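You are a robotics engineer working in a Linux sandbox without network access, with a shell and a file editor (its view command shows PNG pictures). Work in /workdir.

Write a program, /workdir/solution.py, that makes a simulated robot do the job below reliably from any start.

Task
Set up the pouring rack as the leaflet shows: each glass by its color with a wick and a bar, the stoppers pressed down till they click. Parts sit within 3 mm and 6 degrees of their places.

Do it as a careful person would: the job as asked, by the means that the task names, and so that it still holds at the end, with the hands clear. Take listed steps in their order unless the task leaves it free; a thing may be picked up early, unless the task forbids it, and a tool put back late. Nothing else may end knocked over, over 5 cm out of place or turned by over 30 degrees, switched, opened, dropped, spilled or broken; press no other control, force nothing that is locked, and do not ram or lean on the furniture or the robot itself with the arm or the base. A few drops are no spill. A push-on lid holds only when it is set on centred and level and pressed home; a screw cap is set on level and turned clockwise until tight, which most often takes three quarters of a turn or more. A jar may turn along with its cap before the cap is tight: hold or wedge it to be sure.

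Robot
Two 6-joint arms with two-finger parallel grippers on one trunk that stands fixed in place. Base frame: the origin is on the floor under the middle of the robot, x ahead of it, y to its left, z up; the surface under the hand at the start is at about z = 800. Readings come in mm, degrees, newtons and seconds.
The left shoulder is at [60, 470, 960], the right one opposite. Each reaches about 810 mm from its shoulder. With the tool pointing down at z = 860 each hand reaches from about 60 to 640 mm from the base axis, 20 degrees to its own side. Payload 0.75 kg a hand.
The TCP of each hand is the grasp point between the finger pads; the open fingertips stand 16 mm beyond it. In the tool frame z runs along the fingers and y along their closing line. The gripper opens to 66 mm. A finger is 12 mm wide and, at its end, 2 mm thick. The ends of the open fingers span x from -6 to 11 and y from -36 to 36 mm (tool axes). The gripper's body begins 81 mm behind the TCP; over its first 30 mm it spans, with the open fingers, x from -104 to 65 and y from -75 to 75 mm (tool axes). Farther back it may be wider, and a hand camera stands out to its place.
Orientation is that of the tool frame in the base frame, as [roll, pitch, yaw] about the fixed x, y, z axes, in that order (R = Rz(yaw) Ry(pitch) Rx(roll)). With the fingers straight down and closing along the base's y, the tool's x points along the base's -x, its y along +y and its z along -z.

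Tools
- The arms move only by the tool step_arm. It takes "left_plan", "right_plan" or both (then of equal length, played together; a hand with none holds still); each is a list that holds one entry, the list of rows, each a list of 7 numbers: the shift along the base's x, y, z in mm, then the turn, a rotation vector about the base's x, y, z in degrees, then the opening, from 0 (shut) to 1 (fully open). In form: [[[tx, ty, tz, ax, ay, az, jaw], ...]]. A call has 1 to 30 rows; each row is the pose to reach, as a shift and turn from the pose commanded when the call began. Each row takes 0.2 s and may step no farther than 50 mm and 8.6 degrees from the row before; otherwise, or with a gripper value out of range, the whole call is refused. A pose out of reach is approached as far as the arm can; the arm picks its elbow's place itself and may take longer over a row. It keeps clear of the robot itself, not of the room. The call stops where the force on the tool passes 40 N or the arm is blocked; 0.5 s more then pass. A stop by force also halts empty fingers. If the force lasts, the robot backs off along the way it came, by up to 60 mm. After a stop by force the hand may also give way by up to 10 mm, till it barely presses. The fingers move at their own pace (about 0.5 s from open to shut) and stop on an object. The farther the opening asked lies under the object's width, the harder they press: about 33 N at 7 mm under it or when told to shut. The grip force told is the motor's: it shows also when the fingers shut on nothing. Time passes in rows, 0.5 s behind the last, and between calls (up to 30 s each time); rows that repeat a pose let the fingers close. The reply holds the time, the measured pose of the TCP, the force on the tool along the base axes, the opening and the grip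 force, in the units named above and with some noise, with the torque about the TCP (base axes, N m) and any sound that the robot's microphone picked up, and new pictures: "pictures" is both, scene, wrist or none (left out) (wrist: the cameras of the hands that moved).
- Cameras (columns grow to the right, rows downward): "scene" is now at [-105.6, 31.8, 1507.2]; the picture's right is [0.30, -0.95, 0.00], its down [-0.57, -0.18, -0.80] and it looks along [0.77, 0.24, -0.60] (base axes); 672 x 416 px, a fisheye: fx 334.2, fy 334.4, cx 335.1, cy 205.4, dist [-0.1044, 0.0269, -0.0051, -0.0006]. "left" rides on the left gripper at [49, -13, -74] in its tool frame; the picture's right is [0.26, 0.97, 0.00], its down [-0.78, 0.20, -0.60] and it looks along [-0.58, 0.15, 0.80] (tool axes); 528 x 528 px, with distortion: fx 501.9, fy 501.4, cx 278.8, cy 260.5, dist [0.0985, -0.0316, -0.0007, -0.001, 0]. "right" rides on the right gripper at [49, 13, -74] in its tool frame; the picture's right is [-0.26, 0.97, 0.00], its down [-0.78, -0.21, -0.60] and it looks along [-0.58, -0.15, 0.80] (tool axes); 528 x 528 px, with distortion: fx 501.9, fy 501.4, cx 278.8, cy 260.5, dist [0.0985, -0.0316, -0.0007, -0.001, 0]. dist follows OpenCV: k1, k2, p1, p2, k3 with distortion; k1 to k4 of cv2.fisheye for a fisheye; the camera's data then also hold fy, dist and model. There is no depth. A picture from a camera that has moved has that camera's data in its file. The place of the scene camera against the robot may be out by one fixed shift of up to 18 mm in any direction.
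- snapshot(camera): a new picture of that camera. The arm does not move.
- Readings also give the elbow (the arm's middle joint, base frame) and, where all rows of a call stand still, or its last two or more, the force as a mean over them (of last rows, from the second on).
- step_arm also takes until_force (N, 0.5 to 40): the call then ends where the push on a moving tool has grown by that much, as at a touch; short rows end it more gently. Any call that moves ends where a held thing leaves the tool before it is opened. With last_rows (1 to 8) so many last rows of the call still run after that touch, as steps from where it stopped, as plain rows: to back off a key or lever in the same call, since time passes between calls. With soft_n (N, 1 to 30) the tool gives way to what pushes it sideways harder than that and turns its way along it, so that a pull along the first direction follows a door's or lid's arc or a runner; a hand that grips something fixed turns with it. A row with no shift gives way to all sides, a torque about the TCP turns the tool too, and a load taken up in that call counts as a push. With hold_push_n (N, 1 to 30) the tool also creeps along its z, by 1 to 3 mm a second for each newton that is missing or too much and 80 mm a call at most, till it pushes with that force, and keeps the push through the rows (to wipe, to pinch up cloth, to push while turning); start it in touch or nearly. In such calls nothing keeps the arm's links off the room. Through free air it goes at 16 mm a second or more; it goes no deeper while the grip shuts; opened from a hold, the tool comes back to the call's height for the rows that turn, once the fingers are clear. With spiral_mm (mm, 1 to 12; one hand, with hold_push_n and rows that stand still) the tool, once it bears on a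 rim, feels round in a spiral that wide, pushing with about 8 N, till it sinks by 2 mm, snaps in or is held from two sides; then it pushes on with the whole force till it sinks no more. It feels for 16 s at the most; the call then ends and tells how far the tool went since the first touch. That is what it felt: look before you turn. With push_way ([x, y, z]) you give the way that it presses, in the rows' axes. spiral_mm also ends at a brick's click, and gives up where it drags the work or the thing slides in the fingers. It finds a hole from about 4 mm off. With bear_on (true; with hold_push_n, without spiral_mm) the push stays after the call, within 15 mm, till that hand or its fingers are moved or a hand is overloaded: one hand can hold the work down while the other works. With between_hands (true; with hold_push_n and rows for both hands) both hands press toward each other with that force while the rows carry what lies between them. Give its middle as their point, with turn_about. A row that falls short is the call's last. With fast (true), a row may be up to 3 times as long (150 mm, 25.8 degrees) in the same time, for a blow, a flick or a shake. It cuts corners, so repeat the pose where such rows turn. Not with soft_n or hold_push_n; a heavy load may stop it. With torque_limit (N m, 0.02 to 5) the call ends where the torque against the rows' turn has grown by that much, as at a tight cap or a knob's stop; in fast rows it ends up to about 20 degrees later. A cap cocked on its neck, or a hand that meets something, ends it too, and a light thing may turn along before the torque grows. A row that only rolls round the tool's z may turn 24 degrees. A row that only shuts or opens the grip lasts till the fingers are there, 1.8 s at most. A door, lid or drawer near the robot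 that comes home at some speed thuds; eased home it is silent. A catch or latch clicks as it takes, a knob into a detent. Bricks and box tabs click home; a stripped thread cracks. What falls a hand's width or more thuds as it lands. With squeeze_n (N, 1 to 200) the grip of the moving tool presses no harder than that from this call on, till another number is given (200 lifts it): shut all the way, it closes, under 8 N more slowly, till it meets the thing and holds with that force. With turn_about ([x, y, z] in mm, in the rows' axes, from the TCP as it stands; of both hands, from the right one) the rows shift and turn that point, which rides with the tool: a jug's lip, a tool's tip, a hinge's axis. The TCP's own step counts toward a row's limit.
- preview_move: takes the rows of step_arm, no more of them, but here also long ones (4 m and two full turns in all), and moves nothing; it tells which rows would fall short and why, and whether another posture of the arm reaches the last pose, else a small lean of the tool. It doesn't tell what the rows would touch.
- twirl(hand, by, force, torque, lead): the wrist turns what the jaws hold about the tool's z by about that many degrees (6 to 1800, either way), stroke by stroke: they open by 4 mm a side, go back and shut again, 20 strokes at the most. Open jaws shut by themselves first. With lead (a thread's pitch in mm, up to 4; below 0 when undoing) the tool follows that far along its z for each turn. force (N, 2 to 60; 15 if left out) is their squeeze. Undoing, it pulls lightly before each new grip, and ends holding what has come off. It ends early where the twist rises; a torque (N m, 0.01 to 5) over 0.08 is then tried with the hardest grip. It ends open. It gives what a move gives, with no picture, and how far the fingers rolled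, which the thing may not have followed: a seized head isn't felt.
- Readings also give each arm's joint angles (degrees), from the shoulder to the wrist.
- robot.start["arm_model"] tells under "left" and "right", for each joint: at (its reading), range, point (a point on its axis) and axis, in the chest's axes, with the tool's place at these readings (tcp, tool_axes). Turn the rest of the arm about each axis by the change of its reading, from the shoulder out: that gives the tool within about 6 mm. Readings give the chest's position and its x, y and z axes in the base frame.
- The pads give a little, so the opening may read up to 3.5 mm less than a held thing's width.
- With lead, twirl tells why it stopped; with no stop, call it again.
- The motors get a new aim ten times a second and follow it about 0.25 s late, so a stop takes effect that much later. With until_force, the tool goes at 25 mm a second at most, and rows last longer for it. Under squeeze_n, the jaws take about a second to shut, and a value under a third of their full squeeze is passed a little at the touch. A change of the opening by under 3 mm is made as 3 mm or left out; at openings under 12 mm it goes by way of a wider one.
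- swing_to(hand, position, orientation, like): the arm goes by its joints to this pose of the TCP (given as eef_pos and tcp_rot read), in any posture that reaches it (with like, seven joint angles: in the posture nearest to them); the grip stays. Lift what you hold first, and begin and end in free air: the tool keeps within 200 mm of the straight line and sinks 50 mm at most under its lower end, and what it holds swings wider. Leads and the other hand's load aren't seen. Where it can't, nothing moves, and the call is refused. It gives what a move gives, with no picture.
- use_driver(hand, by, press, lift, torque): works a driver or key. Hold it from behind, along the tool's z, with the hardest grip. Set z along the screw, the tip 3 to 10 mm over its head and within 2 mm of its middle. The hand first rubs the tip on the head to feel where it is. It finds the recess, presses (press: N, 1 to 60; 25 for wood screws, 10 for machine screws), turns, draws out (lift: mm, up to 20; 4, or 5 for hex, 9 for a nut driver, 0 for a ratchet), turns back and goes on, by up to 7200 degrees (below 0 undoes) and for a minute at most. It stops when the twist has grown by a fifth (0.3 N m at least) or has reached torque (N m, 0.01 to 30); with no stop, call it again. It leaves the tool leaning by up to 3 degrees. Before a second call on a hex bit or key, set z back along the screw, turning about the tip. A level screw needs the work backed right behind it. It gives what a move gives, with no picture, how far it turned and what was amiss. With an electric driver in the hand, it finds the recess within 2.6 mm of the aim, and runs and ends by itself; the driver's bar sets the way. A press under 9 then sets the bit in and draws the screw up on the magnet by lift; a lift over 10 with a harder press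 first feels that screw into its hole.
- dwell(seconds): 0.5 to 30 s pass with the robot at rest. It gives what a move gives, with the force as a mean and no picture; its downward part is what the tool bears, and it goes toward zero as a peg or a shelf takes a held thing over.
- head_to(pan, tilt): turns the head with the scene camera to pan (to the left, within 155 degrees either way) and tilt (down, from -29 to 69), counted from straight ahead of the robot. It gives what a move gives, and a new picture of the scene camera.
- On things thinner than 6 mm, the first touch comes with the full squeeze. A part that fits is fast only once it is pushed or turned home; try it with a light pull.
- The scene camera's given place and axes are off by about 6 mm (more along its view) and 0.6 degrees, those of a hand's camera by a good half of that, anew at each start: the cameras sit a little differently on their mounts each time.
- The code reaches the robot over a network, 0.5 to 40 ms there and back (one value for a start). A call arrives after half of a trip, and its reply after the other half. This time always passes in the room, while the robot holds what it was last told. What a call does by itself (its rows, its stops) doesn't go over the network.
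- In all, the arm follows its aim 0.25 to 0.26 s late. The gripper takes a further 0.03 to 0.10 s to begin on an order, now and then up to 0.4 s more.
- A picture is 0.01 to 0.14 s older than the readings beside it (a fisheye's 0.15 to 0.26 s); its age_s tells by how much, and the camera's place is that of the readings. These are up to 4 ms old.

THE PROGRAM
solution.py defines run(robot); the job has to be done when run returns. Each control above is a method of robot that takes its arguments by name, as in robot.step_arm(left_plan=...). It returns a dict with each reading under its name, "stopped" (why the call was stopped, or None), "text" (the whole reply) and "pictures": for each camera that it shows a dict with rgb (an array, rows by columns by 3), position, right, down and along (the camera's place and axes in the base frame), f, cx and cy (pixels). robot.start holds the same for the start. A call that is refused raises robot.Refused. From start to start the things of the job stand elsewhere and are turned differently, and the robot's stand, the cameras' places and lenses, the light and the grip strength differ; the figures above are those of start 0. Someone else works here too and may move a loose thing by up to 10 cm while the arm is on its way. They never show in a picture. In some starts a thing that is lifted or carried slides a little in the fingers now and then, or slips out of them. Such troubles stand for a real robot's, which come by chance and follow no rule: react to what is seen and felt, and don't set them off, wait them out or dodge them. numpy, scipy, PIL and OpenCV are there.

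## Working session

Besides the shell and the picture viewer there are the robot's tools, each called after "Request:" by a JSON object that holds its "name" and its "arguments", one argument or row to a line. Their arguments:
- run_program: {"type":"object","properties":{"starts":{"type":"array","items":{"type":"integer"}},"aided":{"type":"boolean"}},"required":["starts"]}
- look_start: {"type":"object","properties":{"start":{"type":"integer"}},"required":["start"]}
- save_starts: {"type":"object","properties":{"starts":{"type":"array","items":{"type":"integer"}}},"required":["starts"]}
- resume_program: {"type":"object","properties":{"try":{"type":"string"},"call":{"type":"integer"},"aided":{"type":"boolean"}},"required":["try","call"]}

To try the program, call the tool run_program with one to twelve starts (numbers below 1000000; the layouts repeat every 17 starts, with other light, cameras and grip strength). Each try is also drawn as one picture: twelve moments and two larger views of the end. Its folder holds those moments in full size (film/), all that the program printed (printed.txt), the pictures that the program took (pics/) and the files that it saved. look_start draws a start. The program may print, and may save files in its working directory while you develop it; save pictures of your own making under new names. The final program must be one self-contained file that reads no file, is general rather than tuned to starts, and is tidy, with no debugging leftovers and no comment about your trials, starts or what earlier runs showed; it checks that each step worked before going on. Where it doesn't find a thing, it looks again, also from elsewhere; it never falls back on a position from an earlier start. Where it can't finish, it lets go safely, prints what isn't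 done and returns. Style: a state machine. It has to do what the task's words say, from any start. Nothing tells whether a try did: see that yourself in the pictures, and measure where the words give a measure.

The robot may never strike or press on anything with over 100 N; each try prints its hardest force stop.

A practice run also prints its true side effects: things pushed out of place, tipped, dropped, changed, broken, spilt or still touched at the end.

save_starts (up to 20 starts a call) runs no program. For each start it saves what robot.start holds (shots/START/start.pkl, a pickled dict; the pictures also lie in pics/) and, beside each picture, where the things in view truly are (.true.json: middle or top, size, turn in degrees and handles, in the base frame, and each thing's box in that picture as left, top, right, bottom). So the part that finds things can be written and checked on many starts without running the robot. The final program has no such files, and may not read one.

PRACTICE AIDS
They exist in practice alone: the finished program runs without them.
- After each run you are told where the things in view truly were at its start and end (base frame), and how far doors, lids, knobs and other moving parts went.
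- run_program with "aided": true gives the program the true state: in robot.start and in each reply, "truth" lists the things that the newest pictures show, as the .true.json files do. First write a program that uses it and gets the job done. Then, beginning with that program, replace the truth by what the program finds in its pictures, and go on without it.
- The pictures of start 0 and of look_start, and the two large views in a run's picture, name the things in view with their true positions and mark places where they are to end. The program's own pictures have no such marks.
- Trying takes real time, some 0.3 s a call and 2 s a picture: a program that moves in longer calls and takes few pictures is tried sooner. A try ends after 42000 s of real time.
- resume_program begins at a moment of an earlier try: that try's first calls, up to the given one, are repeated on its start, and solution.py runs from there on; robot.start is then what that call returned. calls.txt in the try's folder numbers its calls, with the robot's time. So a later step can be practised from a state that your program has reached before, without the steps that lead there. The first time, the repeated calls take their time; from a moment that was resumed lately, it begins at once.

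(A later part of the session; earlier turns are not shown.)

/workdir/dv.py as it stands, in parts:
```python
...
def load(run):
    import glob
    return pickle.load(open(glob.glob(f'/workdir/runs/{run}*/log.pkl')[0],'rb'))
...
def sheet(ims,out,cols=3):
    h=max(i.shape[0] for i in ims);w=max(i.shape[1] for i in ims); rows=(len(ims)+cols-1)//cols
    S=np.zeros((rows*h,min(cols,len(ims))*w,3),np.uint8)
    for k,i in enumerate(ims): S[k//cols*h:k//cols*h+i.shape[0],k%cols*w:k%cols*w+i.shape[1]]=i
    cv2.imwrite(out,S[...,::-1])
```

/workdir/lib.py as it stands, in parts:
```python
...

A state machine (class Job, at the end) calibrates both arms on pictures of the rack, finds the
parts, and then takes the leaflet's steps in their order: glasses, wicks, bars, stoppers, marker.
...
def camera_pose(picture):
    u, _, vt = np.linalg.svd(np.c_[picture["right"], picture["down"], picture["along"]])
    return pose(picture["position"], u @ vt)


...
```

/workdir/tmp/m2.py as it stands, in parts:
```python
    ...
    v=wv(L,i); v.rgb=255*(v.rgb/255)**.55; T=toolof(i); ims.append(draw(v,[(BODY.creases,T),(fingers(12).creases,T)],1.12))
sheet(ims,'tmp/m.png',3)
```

Request:
{"name": "run_program", "arguments": {
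  "starts": [9,10,11,12,13,14,15,16],
  "aided": true
}}

```text
start 9: the program ran to its end; ended at 10 s after 3 calls; force stops 0; side effects: none; picture: runs/014_start9/film.png
truly, at the start (base frame, mm): pouring rack middle [429.0, -88.0, 814.0], turned -87.0 degrees; pink votive glass middle [507.0, 65.0, 841.0], turned -61.0 degrees; votive wick middle [361.0, 329.0, 857.0], turned -89.0 degrees; wick bar middle [452.0, -243.0, 814.0], turned 19.0 degrees; teal votive glass middle [479.0, 373.0, 841.0], turned 31.0 degrees; votive wick middle [362.0, 251.0, 857.0], turned -89.0 degrees; wick bar middle [475.0, -305.0, 814.0], turned 0.0 degrees; yellow votive glass middle [445.0, 179.0, 841.0], turned 87.0 degrees; votive wick middle [363.0, 173.0, 857.0], turned -89.0 degrees; wick bar middle [475.0, -365.0, 814.0], turned 0.0 degrees; purple votive glass middle [491.0, 288.0, 841.0], turned 168.0 degrees; votive wick middle [364.0, 95.0, 857.0], turned -89.0 degrees; wick bar middle [486.0, -437.0, 814.0], turned -167.0 degrees; scent marker middle [523.0, -244.0, 857.0], turned 156.0 degrees; wick stopper middle [357.0, -282.0, 815.0], turned -81.0 degrees; wick stopper middle [403.0, -304.0, 815.0], turned -67.0 degrees
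truly, at the end (base frame, mm): pouring rack middle [429.0, -88.0, 814.0], turned -87.0 degrees; pink votive glass middle [507.0, 65.0, 841.0], turned -61.0 degrees; votive wick middle [361.0, 329.0, 857.0], turned -89.0 degrees; wick bar middle [452.0, -243.0, 814.0], turned 19.0 degrees; teal votive glass middle [479.0, 373.0, 841.0], turned 31.0 degrees; votive wick middle [362.0, 251.0, 857.0], turned -89.0 degrees; wick bar middle [475.0, -305.0, 814.0], turned 0.0 degrees; yellow votive glass middle [445.0, 179.0, 841.0], turned 87.0 degrees; votive wick middle [363.0, 173.0, 857.0], turned -89.0 degrees; wick bar middle [475.0, -365.0, 814.0], turned 0.0 degrees; purple votive glass middle [491.0, 288.0, 841.0], turned 168.0 degrees; votive wick middle [364.0, 95.0, 857.0], turned -89.0 degrees; wick bar middle [486.0, -437.0, 814.0], turned -167.0 degrees; scent marker middle [523.0, -244.0, 857.0], turned 156.0 degrees; wick stopper middle [357.0, -282.0, 815.0], turned -81.0 degrees; wick stopper middle [396.0, -381.0, 815.0], turned 157.0 degrees

start 10: the program ran to its end; ended at 9 s after 3 calls; force stops 0; side effects: none; picture: runs/014_start10/film.png
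truly, at the start (base frame, mm): pouring rack middle [434.0, -18.0, 814.0], turned -86.0 degrees; pink votive glass middle [433.0, 167.0, 841.0], turned -102.0 degrees; votive wick middle [375.0, 412.0, 857.0], turned -94.0 degrees; wick bar middle [515.0, -202.0, 814.0], turned -125.0 degrees; teal votive glass middle [517.0, 414.0, 841.0], turned -154.0 degrees; votive wick middle [369.0, 335.0, 857.0], turned -94.0 degrees; wick bar middle [475.0, -255.0, 814.0], turned 0.0 degrees; yellow votive glass middle [489.0, 257.0, 841.0], turned -12.0 degrees; votive wick middle [363.0, 257.0, 857.0], turned -94.0 degrees; wick bar middle [475.0, -315.0, 814.0], turned 0.0 degrees; purple votive glass middle [464.0, 327.0, 841.0], turned -94.0 degrees; votive wick middle [358.0, 179.0, 857.0], turned -94.0 degrees; wick bar middle [511.0, -365.0, 814.0], turned -31.0 degrees; scent marker middle [446.0, -185.0, 857.0], turned -96.0 degrees; wick stopper middle [391.0, -245.0, 815.0], turned 42.0 degrees; bar board middle [430.0, -320.0, 810.0], turned -90.0 degrees
truly, at the end (base frame, mm): pouring rack middle [434.0, -18.0, 814.0], turned -86.0 degrees; pink votive glass middle [433.0, 167.0, 841.0], turned -102.0 degrees; votive wick middle [375.0, 412.0, 857.0], turned -94.0 degrees; teal votive glass middle [517.0, 414.0, 841.0], turned -154.0 degrees; votive wick middle [369.0, 335.0, 857.0], turned -94.0 degrees; wick bar middle [475.0, -255.0, 814.0], turned 0.0 degrees; yellow votive glass middle [489.0, 257.0, 841.0], turned -12.0 degrees; votive wick middle [363.0, 257.0, 857.0], turned -94.0 degrees; wick bar middle [475.0, -315.0, 814.0], turned 0.0 degrees; purple votive glass middle [464.0, 327.0, 841.0], turned -94.0 degrees; votive wick middle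 [358.0, 179.0, 857.0], turned -94.0 degrees; wick bar middle [511.0, -365.0, 814.0], turned -31.0 degrees; scent marker middle [446.0, -185.0, 857.0], turned -96.0 degrees; wick stopper middle [312.0, -271.0, 807.0], turned 47.0 degrees; wick stopper middle [316.0, -387.0, 807.0], turned 96.0 degrees; glass board middle [416.0, 292.0, 804.0], turned -94.0 degrees

start 11: the program ran to its end; ended at 8 s after 3 calls; force stops 0; side effects: none; picture: runs/014_start11/film.png
truly, at the start (base frame, mm): pouring rack middle [401.0, -38.0, 814.0], turned -93.0 degrees; pink votive glass middle [479.0, 115.0, 841.0], turned 13.0 degrees; votive wick middle [367.0, 358.0, 857.0], turned -86.0 degrees; wick bar middle [484.0, -201.0, 814.0], turned -1.0 degrees; teal votive glass middle [433.0, 393.0, 841.0], turned -17.0 degrees; votive wick middle [372.0, 281.0, 857.0], turned -86.0 degrees; wick bar middle [458.0, -279.0, 814.0], turned -8.0 degrees; yellow votive glass middle [473.0, 210.0, 841.0], turned -86.0 degrees; votive wick middle [378.0, 203.0, 857.0], turned -86.0 degrees; wick bar middle [482.0, -321.0, 814.0], turned -1.0 degrees; purple votive glass middle [461.0, 281.0, 841.0], turned -76.0 degrees; votive wick middle [384.0, 125.0, 857.0], turned -86.0 degrees; wick bar middle [480.0, -381.0, 814.0], turned -1.0 degrees; scent marker middle [321.0, -271.0, 849.0], turned 126.0 degrees; wick stopper middle [345.0, -222.0, 815.0], turned 70.0 degrees; wick stopper middle [320.0, -317.0, 807.0], turned -169.0 degrees
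truly, at the end (base frame, mm): pouring rack middle [401.0, -38.0, 814.0], turned -93.0 degrees; pink votive glass middle [479.0, 115.0, 841.0], turned 13.0 degrees; votive wick middle [367.0, 358.0, 857.0], turned -86.0 degrees; wick bar middle [484.0, -201.0, 814.0], turned -1.0 degrees; teal votive glass middle [433.0, 393.0, 841.0], turned -17.0 degrees; votive wick middle [372.0, 281.0, 857.0], turned -86.0 degrees; wick bar middle [458.0, -279.0, 814.0], turned -8.0 degrees; yellow votive glass middle [473.0, 210.0, 841.0], turned -86.0 degrees; votive wick middle [378.0, 203.0, 857.0], turned -86.0 degrees; wick bar middle [482.0, -321.0, 814.0], turned -1.0 degrees; purple votive glass middle [461.0, 281.0, 841.0], turned -76.0 degrees; votive wick middle [384.0, 125.0, 857.0], turned -86.0 degrees; wick bar middle [480.0, -381.0, 814.0], turned -1.0 degrees; scent marker middle [321.0, -271.0, 849.0], turned 126.0 degrees; wick stopper middle [320.0, -317.0, 807.0], turned -169.0 degrees; wick stopper middle [416.0, -388.0, 815.0], turned 159.0 degrees

start 12: the program ran to its end; ended at 9 s after 3 calls; force stops 0; side effects: none; picture: runs/014_start12/film.png
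truly, at the start (base frame, mm): pouring rack middle [443.0, -32.0, 814.0], turned -88.0 degrees; pink votive glass middle [518.0, 152.0, 841.0], turned -116.0 degrees; votive wick middle [364.0, 381.0, 857.0], turned -86.0 degrees; wick bar middle [447.0, -168.0, 814.0], turned 18.0 degrees; teal votive glass middle [477.0, 419.0, 841.0], turned -48.0 degrees; votive wick middle [369.0, 303.0, 857.0], turned -86.0 degrees; wick bar middle [454.0, -270.0, 814.0], turned -150.0 degrees; yellow votive glass middle [469.0, 231.0, 841.0], turned -86.0 degrees; votive wick middle [375.0, 225.0, 857.0], turned -86.0 degrees; wick bar middle [475.0, -315.0, 814.0], turned 0.0 degrees; purple votive glass middle [464.0, 309.0, 841.0], turned -86.0 degrees; votive wick middle [380.0, 147.0, 857.0], turned -86.0 degrees; wick bar middle [479.0, -408.0, 814.0], turned -172.0 degrees; scent marker middle [413.0, -444.0, 857.0], turned -1.0 degrees; wick stopper middle [375.0, -203.0, 815.0], turned -90.0 degrees; wick stopper middle [315.0, -235.0, 807.0], turned 19.0 degrees
truly, at the end (base frame, mm): pouring rack middle [443.0, -32.0, 814.0], turned -88.0 degrees; pink votive glass middle [518.0, 152.0, 841.0], turned -116.0 degrees; votive wick middle [364.0, 381.0, 857.0], turned -86.0 degrees; wick bar middle [447.0, -168.0, 814.0], turned 18.0 degrees; teal votive glass middle [477.0, 419.0, 841.0], turned -48.0 degrees; votive wick middle [369.0, 303.0, 857.0], turned -86.0 degrees; wick bar middle [454.0, -270.0, 814.0], turned -150.0 degrees; yellow votive glass middle [469.0, 231.0, 841.0], turned -86.0 degrees; votive wick middle [375.0, 225.0, 857.0], turned -86.0 degrees; wick bar middle [475.0, -315.0, 814.0], turned 0.0 degrees; purple votive glass middle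 [464.0, 309.0, 841.0], turned -86.0 degrees; votive wick middle [380.0, 147.0, 857.0], turned -86.0 degrees; wick bar middle [479.0, -408.0, 814.0], turned -172.0 degrees; scent marker middle [413.0, -444.0, 857.0], turned -1.0 degrees; wick stopper middle [311.0, -339.0, 807.0], turned -103.0 degrees; wick stopper middle [346.0, -454.0, 815.0], turned 160.0 degrees

start 13: the program ran to its end; ended at 9 s after 3 calls; force stops 0; side effects: none; picture: runs/014_start13/film.png
truly, at the start (base frame, mm): pouring rack middle [357.0, -19.0, 814.0], turned -92.0 degrees; pink votive glass middle [447.0, 127.0, 841.0], turned -15.0 degrees; votive wick middle [311.0, 373.0, 857.0], turned -89.0 degrees; wick bar middle [457.0, -177.0, 814.0], turned -3.0 degrees; teal votive glass middle [437.0, 435.0, 837.0], turned 97.0 degrees; votive wick middle [312.0, 295.0, 857.0], turned -89.0 degrees; wick bar middle [447.0, -239.0, 814.0], turned 158.0 degrees; yellow votive glass middle [409.0, 219.0, 841.0], turned -89.0 degrees; votive wick middle [314.0, 217.0, 857.0], turned -89.0 degrees; wick bar middle [427.0, -312.0, 814.0], turned -1.0 degrees; purple votive glass middle [398.0, 349.0, 841.0], turned 139.0 degrees; votive wick middle [316.0, 139.0, 857.0], turned -89.0 degrees; wick bar middle [428.0, -394.0, 814.0], turned 156.0 degrees; scent marker middle [384.0, -490.0, 849.0], turned 79.0 degrees; wick stopper middle [290.0, -329.0, 815.0], turned 65.0 degrees; wick stopper middle [267.0, -399.0, 807.0], turned 106.0 degrees
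truly, at the end (base frame, mm): pouring rack middle [357.0, -19.0, 814.0], turned -92.0 degrees; pink votive glass middle [447.0, 127.0, 841.0], turned -15.0 degrees; votive wick middle [311.0, 373.0, 857.0], turned -89.0 degrees; wick bar middle [457.0, -177.0, 814.0], turned -3.0 degrees; teal votive glass middle [437.0, 435.0, 837.0], turned 97.0 degrees; votive wick middle [312.0, 295.0, 857.0], turned -89.0 degrees; wick bar middle [447.0, -239.0, 814.0], turned 158.0 degrees; yellow votive glass middle [409.0, 219.0, 841.0], turned -89.0 degrees; votive wick middle [314.0, 217.0, 857.0], turned -89.0 degrees; wick bar middle [427.0, -312.0, 814.0], turned -1.0 degrees; purple votive glass middle [398.0, 349.0, 841.0], turned 139.0 degrees; votive wick middle [316.0, 139.0, 857.0], turned -89.0 degrees; wick bar middle [428.0, -394.0, 814.0], turned 156.0 degrees; scent marker middle [384.0, -490.0, 849.0], turned 79.0 degrees; wick stopper middle [290.0, -329.0, 815.0], turned 65.0 degrees; wick stopper middle [267.0, -399.0, 807.0], turned 106.0 degrees

start 14: the program ran to its end; ended at 8 s after 3 calls; force stops 0; side effects: none; picture: runs/014_start14/film.png
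truly, at the start (base frame, mm): pouring rack middle [405.0, -25.0, 814.0], turned 7.0 degrees; pink votive glass middle [454.0, 146.0, 841.0], turned -89.0 degrees; votive wick middle [357.0, 379.0, 857.0], turned -89.0 degrees; wick bar middle [484.0, -178.0, 814.0], turned -13.0 degrees; teal votive glass middle [478.0, 436.0, 838.0], turned -85.0 degrees; votive wick middle [357.0, 301.0, 857.0], turned -89.0 degrees; wick bar middle [479.0, -257.0, 814.0], turned -1.0 degrees; yellow votive glass middle [453.0, 224.0, 841.0], turned -89.0 degrees; votive wick middle [358.0, 223.0, 857.0], turned -89.0 degrees; wick bar middle [493.0, -322.0, 814.0], turned -157.0 degrees; purple votive glass middle [452.0, 302.0, 841.0], turned -89.0 degrees; votive wick middle [359.0, 145.0, 857.0], turned -89.0 degrees; wick bar middle [453.0, -395.0, 814.0], turned 148.0 degrees; scent marker middle [423.0, -223.0, 857.0], turned 98.0 degrees; wick stopper middle [351.0, -211.0, 815.0], turned 23.0 degrees; wick stopper middle [385.0, -251.0, 815.0], turned -71.0 degrees
truly, at the end (base frame, mm): pouring rack middle [405.0, -25.0, 814.0], turned 7.0 degrees; pink votive glass middle [454.0, 146.0, 841.0], turned -89.0 degrees; votive wick middle [357.0, 379.0, 857.0], turned -89.0 degrees; wick bar middle [484.0, -178.0, 814.0], turned -13.0 degrees; teal votive glass middle [478.0, 436.0, 838.0], turned -85.0 degrees; votive wick middle [357.0, 301.0, 857.0], turned -89.0 degrees; yellow votive glass middle [453.0, 224.0, 841.0], turned -89.0 degrees; votive wick middle [358.0, 223.0, 857.0], turned -89.0 degrees; wick bar middle [493.0, -322.0, 814.0], turned -157.0 degrees; purple votive glass middle [452.0, 302.0, 841.0], turned -89.0 degrees; votive wick middle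 [359.0, 145.0, 857.0], turned -89.0 degrees; wick bar middle [453.0, -395.0, 814.0], turned 148.0 degrees; scent marker middle [423.0, -223.0, 857.0], turned 98.0 degrees; wick stopper middle [336.0, -350.0, 815.0], turned 61.0 degrees; wick stopper middle [316.0, -426.0, 807.0], turned -88.0 degrees; bar board middle [433.0, -321.0, 810.0], turned -91.0 degrees

start 15: the program ran to its end; ended at 9 s after 3 calls; force stops 0; side effects: none; picture: runs/014_start15/film.png
truly, at the start (base frame, mm): pouring rack middle [430.0, -30.0, 814.0], turned -90.0 degrees; pink votive glass middle [492.0, 130.0, 841.0], turned -155.0 degrees; votive wick middle [361.0, 388.0, 857.0], turned -90.0 degrees; wick bar middle [482.0, -170.0, 811.0], turned 144.0 degrees; teal votive glass middle [456.0, 389.0, 841.0], turned -90.0 degrees; votive wick middle [362.0, 310.0, 857.0], turned -90.0 degrees; wick bar middle [475.0, -255.0, 814.0], turned 0.0 degrees; yellow votive glass middle [509.0, 239.0, 841.0], turned 6.0 degrees; votive wick middle [363.0, 232.0, 857.0], turned -90.0 degrees; wick bar middle [509.0, -323.0, 814.0], turned -149.0 degrees; purple votive glass middle [430.0, 263.0, 841.0], turned 2.0 degrees; votive wick middle [363.0, 154.0, 857.0], turned -90.0 degrees; wick bar middle [475.0, -375.0, 814.0], turned 0.0 degrees; scent marker middle [409.0, -182.0, 857.0], turned -36.0 degrees; wick stopper middle [402.0, -230.0, 815.0], turned -67.0 degrees; wick stopper middle [317.0, -333.0, 807.0], turned -90.0 degrees
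truly, at the end (base frame, mm): pouring rack middle [430.0, -30.0, 814.0], turned -90.0 degrees; pink votive glass middle [492.0, 130.0, 841.0], turned -155.0 degrees; votive wick middle [361.0, 388.0, 857.0], turned -90.0 degrees; wick bar middle [482.0, -170.0, 811.0], turned 144.0 degrees; teal votive glass middle [456.0, 389.0, 841.0], turned -90.0 degrees; votive wick middle [362.0, 310.0, 857.0], turned -90.0 degrees; wick bar middle [475.0, -255.0, 814.0], turned 0.0 degrees; yellow votive glass middle [509.0, 239.0, 841.0], turned 6.0 degrees; votive wick middle [363.0, 232.0, 857.0], turned -90.0 degrees; wick bar middle [509.0, -323.0, 814.0], turned -149.0 degrees; purple votive glass middle [430.0, 263.0, 841.0], turned 2.0 degrees; votive wick middle [363.0, 154.0, 857.0], turned -90.0 degrees; wick bar middle [475.0, -375.0, 814.0], turned 0.0 degrees; scent marker middle [409.0, -182.0, 857.0], turned -36.0 degrees; wick stopper middle [317.0, -333.0, 807.0], turned -90.0 degrees; wick stopper middle [398.0, -385.0, 815.0], turned 145.0 degrees

start 16: the program ran to its end; ended at 8 s after 3 calls; force stops 0; side effects: none; picture: runs/014_start16/film.png
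truly, at the start (base frame, mm): pouring rack middle [380.0, -80.0, 814.0], turned -90.0 degrees; pink votive glass middle [429.0, 66.0, 841.0], turned 111.0 degrees; votive wick middle [317.0, 321.0, 857.0], turned -86.0 degrees; wick bar middle [423.0, -261.0, 814.0], turned 109.0 degrees; teal votive glass middle [386.0, 381.0, 838.0], turned -88.0 degrees; votive wick middle [322.0, 243.0, 857.0], turned -86.0 degrees; wick bar middle [439.0, -325.0, 811.0], turned -4.0 degrees; yellow votive glass middle [422.0, 172.0, 841.0], turned -86.0 degrees; votive wick middle [327.0, 165.0, 857.0], turned -86.0 degrees; wick bar middle [405.0, -370.0, 814.0], turned -1.0 degrees; purple votive glass middle [395.0, 273.0, 841.0], turned 173.0 degrees; votive wick middle [332.0, 88.0, 857.0], turned -86.0 degrees; wick bar middle [404.0, -430.0, 814.0], turned -1.0 degrees; scent marker middle [336.0, -370.0, 857.0], turned 13.0 degrees; wick stopper middle [270.0, -318.0, 815.0], turned -79.0 degrees; wick stopper middle [268.0, -419.0, 815.0], turned 108.0 degrees
truly, at the end (base frame, mm): pouring rack middle [380.0, -80.0, 814.0], turned -90.0 degrees; pink votive glass middle [429.0, 66.0, 841.0], turned 111.0 degrees; votive wick middle [317.0, 321.0, 857.0], turned -86.0 degrees; wick bar middle [423.0, -261.0, 814.0], turned 109.0 degrees; teal votive glass middle [386.0, 381.0, 838.0], turned -88.0 degrees; votive wick middle [322.0, 243.0, 857.0], turned -86.0 degrees; wick bar middle [439.0, -325.0, 811.0], turned -4.0 degrees; yellow votive glass middle [422.0, 172.0, 841.0], turned -86.0 degrees; votive wick middle [327.0, 165.0, 857.0], turned -86.0 degrees; wick bar middle [405.0, -370.0, 814.0], turned -1.0 degrees; purple votive glass middle [395.0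, 273.0, 841.0], turned 173.0 degrees; votive wick middle [332.0, 88.0, 857.0], turned -86.0 degrees; wick bar middle [404.0, -430.0, 814.0], turned -1.0 degrees; scent marker middle [336.0, -370.0, 857.0], turned 13.0 degrees; wick stopper middle [270.0, -318.0, 815.0], turned -79.0 degrees; wick stopper middle [268.0, -419.0, 815.0], turned 108.0 degrees
```

```bash
cd /workdir
python3 - <<'E'
import sys; sys.path.insert(0,'.')
from dv import *
import glob
ims=[]
for s in range(17):
    L=pickle.load(open(glob.glob(f'runs/01[34]_start{s}/log.pkl')[0],'rb')); p=L[3][2]['pictures']['scene']
    im=p['rgb'][70:290,130:560].copy(); cv2.putText(im,str(s),(4,14),0,.5,(255,255,0),1); ims.append(im)
    if s<3: print(p['position'],p['f'],p['cx'],p['cy'])
sheet(ims,'tmp/m.png',4)
E
```

```text
[-112.2   -0.  1487.3] 334.2 335.1 205.4
[-112.3   -0.  1487. ] 334.2 335.1 205.4
[-112.3   -0.1 1487. ] 334.2 335.1 205.4
```

View /workdir/tmp/m.png

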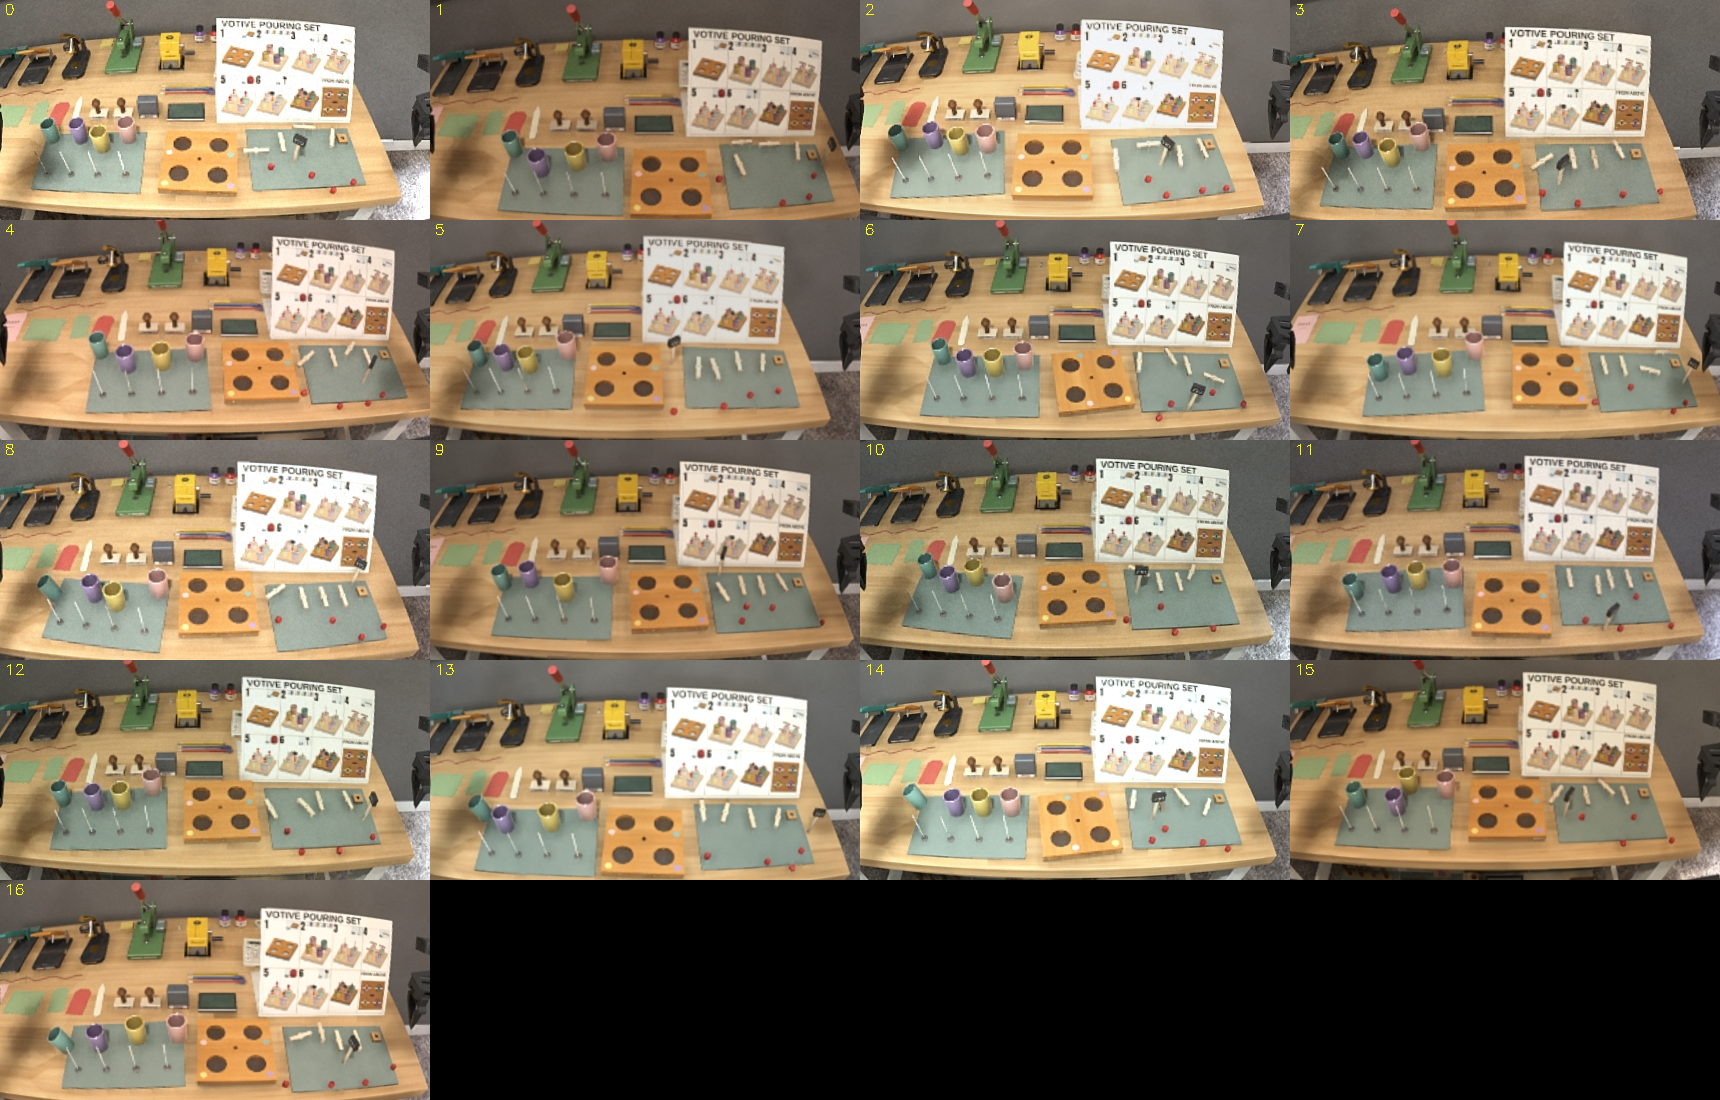

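```bash
cd /workdir && ls -la . src tmp | head -100
```

```text
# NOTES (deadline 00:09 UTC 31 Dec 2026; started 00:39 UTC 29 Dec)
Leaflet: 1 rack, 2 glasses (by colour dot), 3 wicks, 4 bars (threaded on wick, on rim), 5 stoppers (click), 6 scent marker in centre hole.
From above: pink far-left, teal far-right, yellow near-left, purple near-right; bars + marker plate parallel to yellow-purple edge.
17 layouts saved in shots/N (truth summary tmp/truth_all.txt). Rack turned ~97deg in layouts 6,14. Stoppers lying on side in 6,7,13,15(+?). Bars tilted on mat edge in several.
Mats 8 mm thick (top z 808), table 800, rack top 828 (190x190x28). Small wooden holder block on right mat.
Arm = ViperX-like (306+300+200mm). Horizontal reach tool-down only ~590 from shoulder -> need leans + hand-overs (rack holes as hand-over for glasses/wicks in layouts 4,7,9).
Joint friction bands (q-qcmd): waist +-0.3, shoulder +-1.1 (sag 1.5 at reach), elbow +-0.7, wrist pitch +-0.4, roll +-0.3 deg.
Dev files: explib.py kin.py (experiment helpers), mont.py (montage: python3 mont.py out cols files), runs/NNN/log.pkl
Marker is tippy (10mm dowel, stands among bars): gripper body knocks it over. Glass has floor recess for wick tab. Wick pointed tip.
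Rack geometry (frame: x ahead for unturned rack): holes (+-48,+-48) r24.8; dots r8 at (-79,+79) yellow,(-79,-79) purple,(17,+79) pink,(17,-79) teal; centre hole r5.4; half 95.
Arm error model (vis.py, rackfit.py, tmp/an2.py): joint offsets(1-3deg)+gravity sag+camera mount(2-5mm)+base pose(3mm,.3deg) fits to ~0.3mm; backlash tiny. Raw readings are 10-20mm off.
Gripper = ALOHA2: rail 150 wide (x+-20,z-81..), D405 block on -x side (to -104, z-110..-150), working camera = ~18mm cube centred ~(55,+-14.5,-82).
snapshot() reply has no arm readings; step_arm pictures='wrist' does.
Aim noise: any commanded rotation scatters wrist joints ~0.5deg (1mm at TCP); pure translations scatter ~0.4mm; zero rows change nothing. Needs ~1s to settle (waist slow). -> fine approach by pure translation + feedback.
Real time ~0.8 x sim time (0.6 s per short call). Use aided=true for experiments (keeps tally clean).
.:
total 156
drwxr-xr-x  8 agent agent  4096 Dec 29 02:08 .
drwxr-xr-x 22 root  root   4096 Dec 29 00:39 ..
-rw-r--r--  1 agent agent   319 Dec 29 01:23 build.py
-rw-r--r--  1 agent agent  1447 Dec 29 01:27 dv.py
-rw-r--r--  1 agent agent  6583 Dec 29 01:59 exp.py
-rw-r--r--  1 agent agent   187 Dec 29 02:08 exp_head.py
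-rw-r--r--  1 agent agent  1626 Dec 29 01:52 expb.py
-rw-r--r--  1 agent agent  2737 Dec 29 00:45 explib.py
-rw-r--r--  1 agent agent   957 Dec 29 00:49 kin.py
-rw-r--r--  1 agent agent 29766 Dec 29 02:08 lib.py
-rw-r--r--  1 agent agent   678 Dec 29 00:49 mont.py
drwxr-xr-x  2 agent agent  4096 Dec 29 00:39 pics
-rw-r--r--  1 agent agent   903 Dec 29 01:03 plot.py
-rw-r--r--  1 agent agent  4022 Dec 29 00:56 rackfit.py
-rw-r--r--  1 agent agent   847 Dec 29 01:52 rec.py
drwxr-xr-x 30 agent agent  4096 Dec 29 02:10 runs
drwxr-xr-x 19 agent agent  4096 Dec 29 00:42 shots
-rw-r--r--  1 agent agent 32432 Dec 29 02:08 solution.py
drwxr-xr-x  2 agent agent  4096 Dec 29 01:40 src
drwxr-xr-x  3 agent agent  4096 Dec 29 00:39 start0
drwxr-xr-x  2 agent agent  4096 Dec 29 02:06 tmp
-rw-r--r--  1 agent agent  2031 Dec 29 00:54 vis.py

src:
total 52
drwxr-xr-x 2 agent agent  4096 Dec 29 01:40 .
drwxr-xr-x 8 agent agent  4096 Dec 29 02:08 ..
-rw-r--r-- 1 agent agent   638 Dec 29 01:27 00_head.py
-rw-r--r-- 1 agent agent  2155 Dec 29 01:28 10_geometry.py
-rw-r--r-- 1 agent agent  5290 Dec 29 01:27 20_shapes.py
-rw-r--r-- 1 agent agent  1960 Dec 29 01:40 25_parts.py
-rw-r--r-- 1 agent agent  8821 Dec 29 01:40 30_vision.py
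-rw-r--r-- 1 agent agent 10902 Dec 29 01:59 40_arm.py

tmp:
total 14792
drwxr-xr-x 2 agent agent    4096 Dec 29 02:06 .
drwxr-xr-x 8 agent agent    4096 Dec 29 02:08 ..
-rw-r--r-- 1 agent agent   55663 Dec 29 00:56 D5.pkl
-rw-r--r-- 1 agent agent  360536 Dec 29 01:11 a.png
-rw-r--r-- 1 agent agent     992 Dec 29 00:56 an1.py
-rw-r--r-- 1 agent agent    2018 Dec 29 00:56 an2.py
-rw-r--r-- 1 agent agent    1449 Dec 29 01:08 an3.py
-rw-r--r-- 1 agent agent    1050 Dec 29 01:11 an4.py
-rw-r--r-- 1 agent agent    1383 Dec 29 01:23 an5.py
-rw-r--r-- 1 agent agent 1368941 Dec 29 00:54 b.png
-rw-r--r-- 1 agent agent    3659 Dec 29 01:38 dims.py
-rw-r--r-- 1 agent agent    1322 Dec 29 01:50 f1.py
-rw-r--r-- 1 agent agent     254 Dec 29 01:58 f2.py
-rw-r--r-- 1 agent agent 1079068 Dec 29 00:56 fit5.pkl
-rw-r--r-- 1 agent agent 2661198 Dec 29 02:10 m.png
-rw-r--r-- 1 agent agent     721 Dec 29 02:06 m1.py
-rw-r--r-- 1 agent agent 2501650 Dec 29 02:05 m2.png
-rw-r--r-- 1 agent agent    1337 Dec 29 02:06 m2.py
-rw-r--r-- 1 agent agent 2590473 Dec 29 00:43 scenes0.png
-rw-r--r-- 1 agent agent 2469233 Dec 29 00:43 scenes1.png
-rw-r--r-- 1 agent agent 1935020 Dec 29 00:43 scenes2.png
-rw-r--r-- 1 agent agent    1204 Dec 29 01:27 t1.py
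-rw-r--r-- 1 agent agent     684 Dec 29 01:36 t2.py
-rw-r--r-- 1 agent agent     463 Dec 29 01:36 t3.py
-rw-r--r-- 1 agent agent     422 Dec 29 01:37 t4.py
-rw-r--r-- 1 agent agent    2403 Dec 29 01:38 t5.py
-rw-r--r-- 1 agent agent     884 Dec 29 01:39 t6.py
-rw-r--r-- 1 agent agent     412 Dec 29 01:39 t7.py
-rw-r--r-- 1 agent agent    1196 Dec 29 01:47 t8.py
-rw-r--r-- 1 agent agent   22329 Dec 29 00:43 truth_all.txt
```

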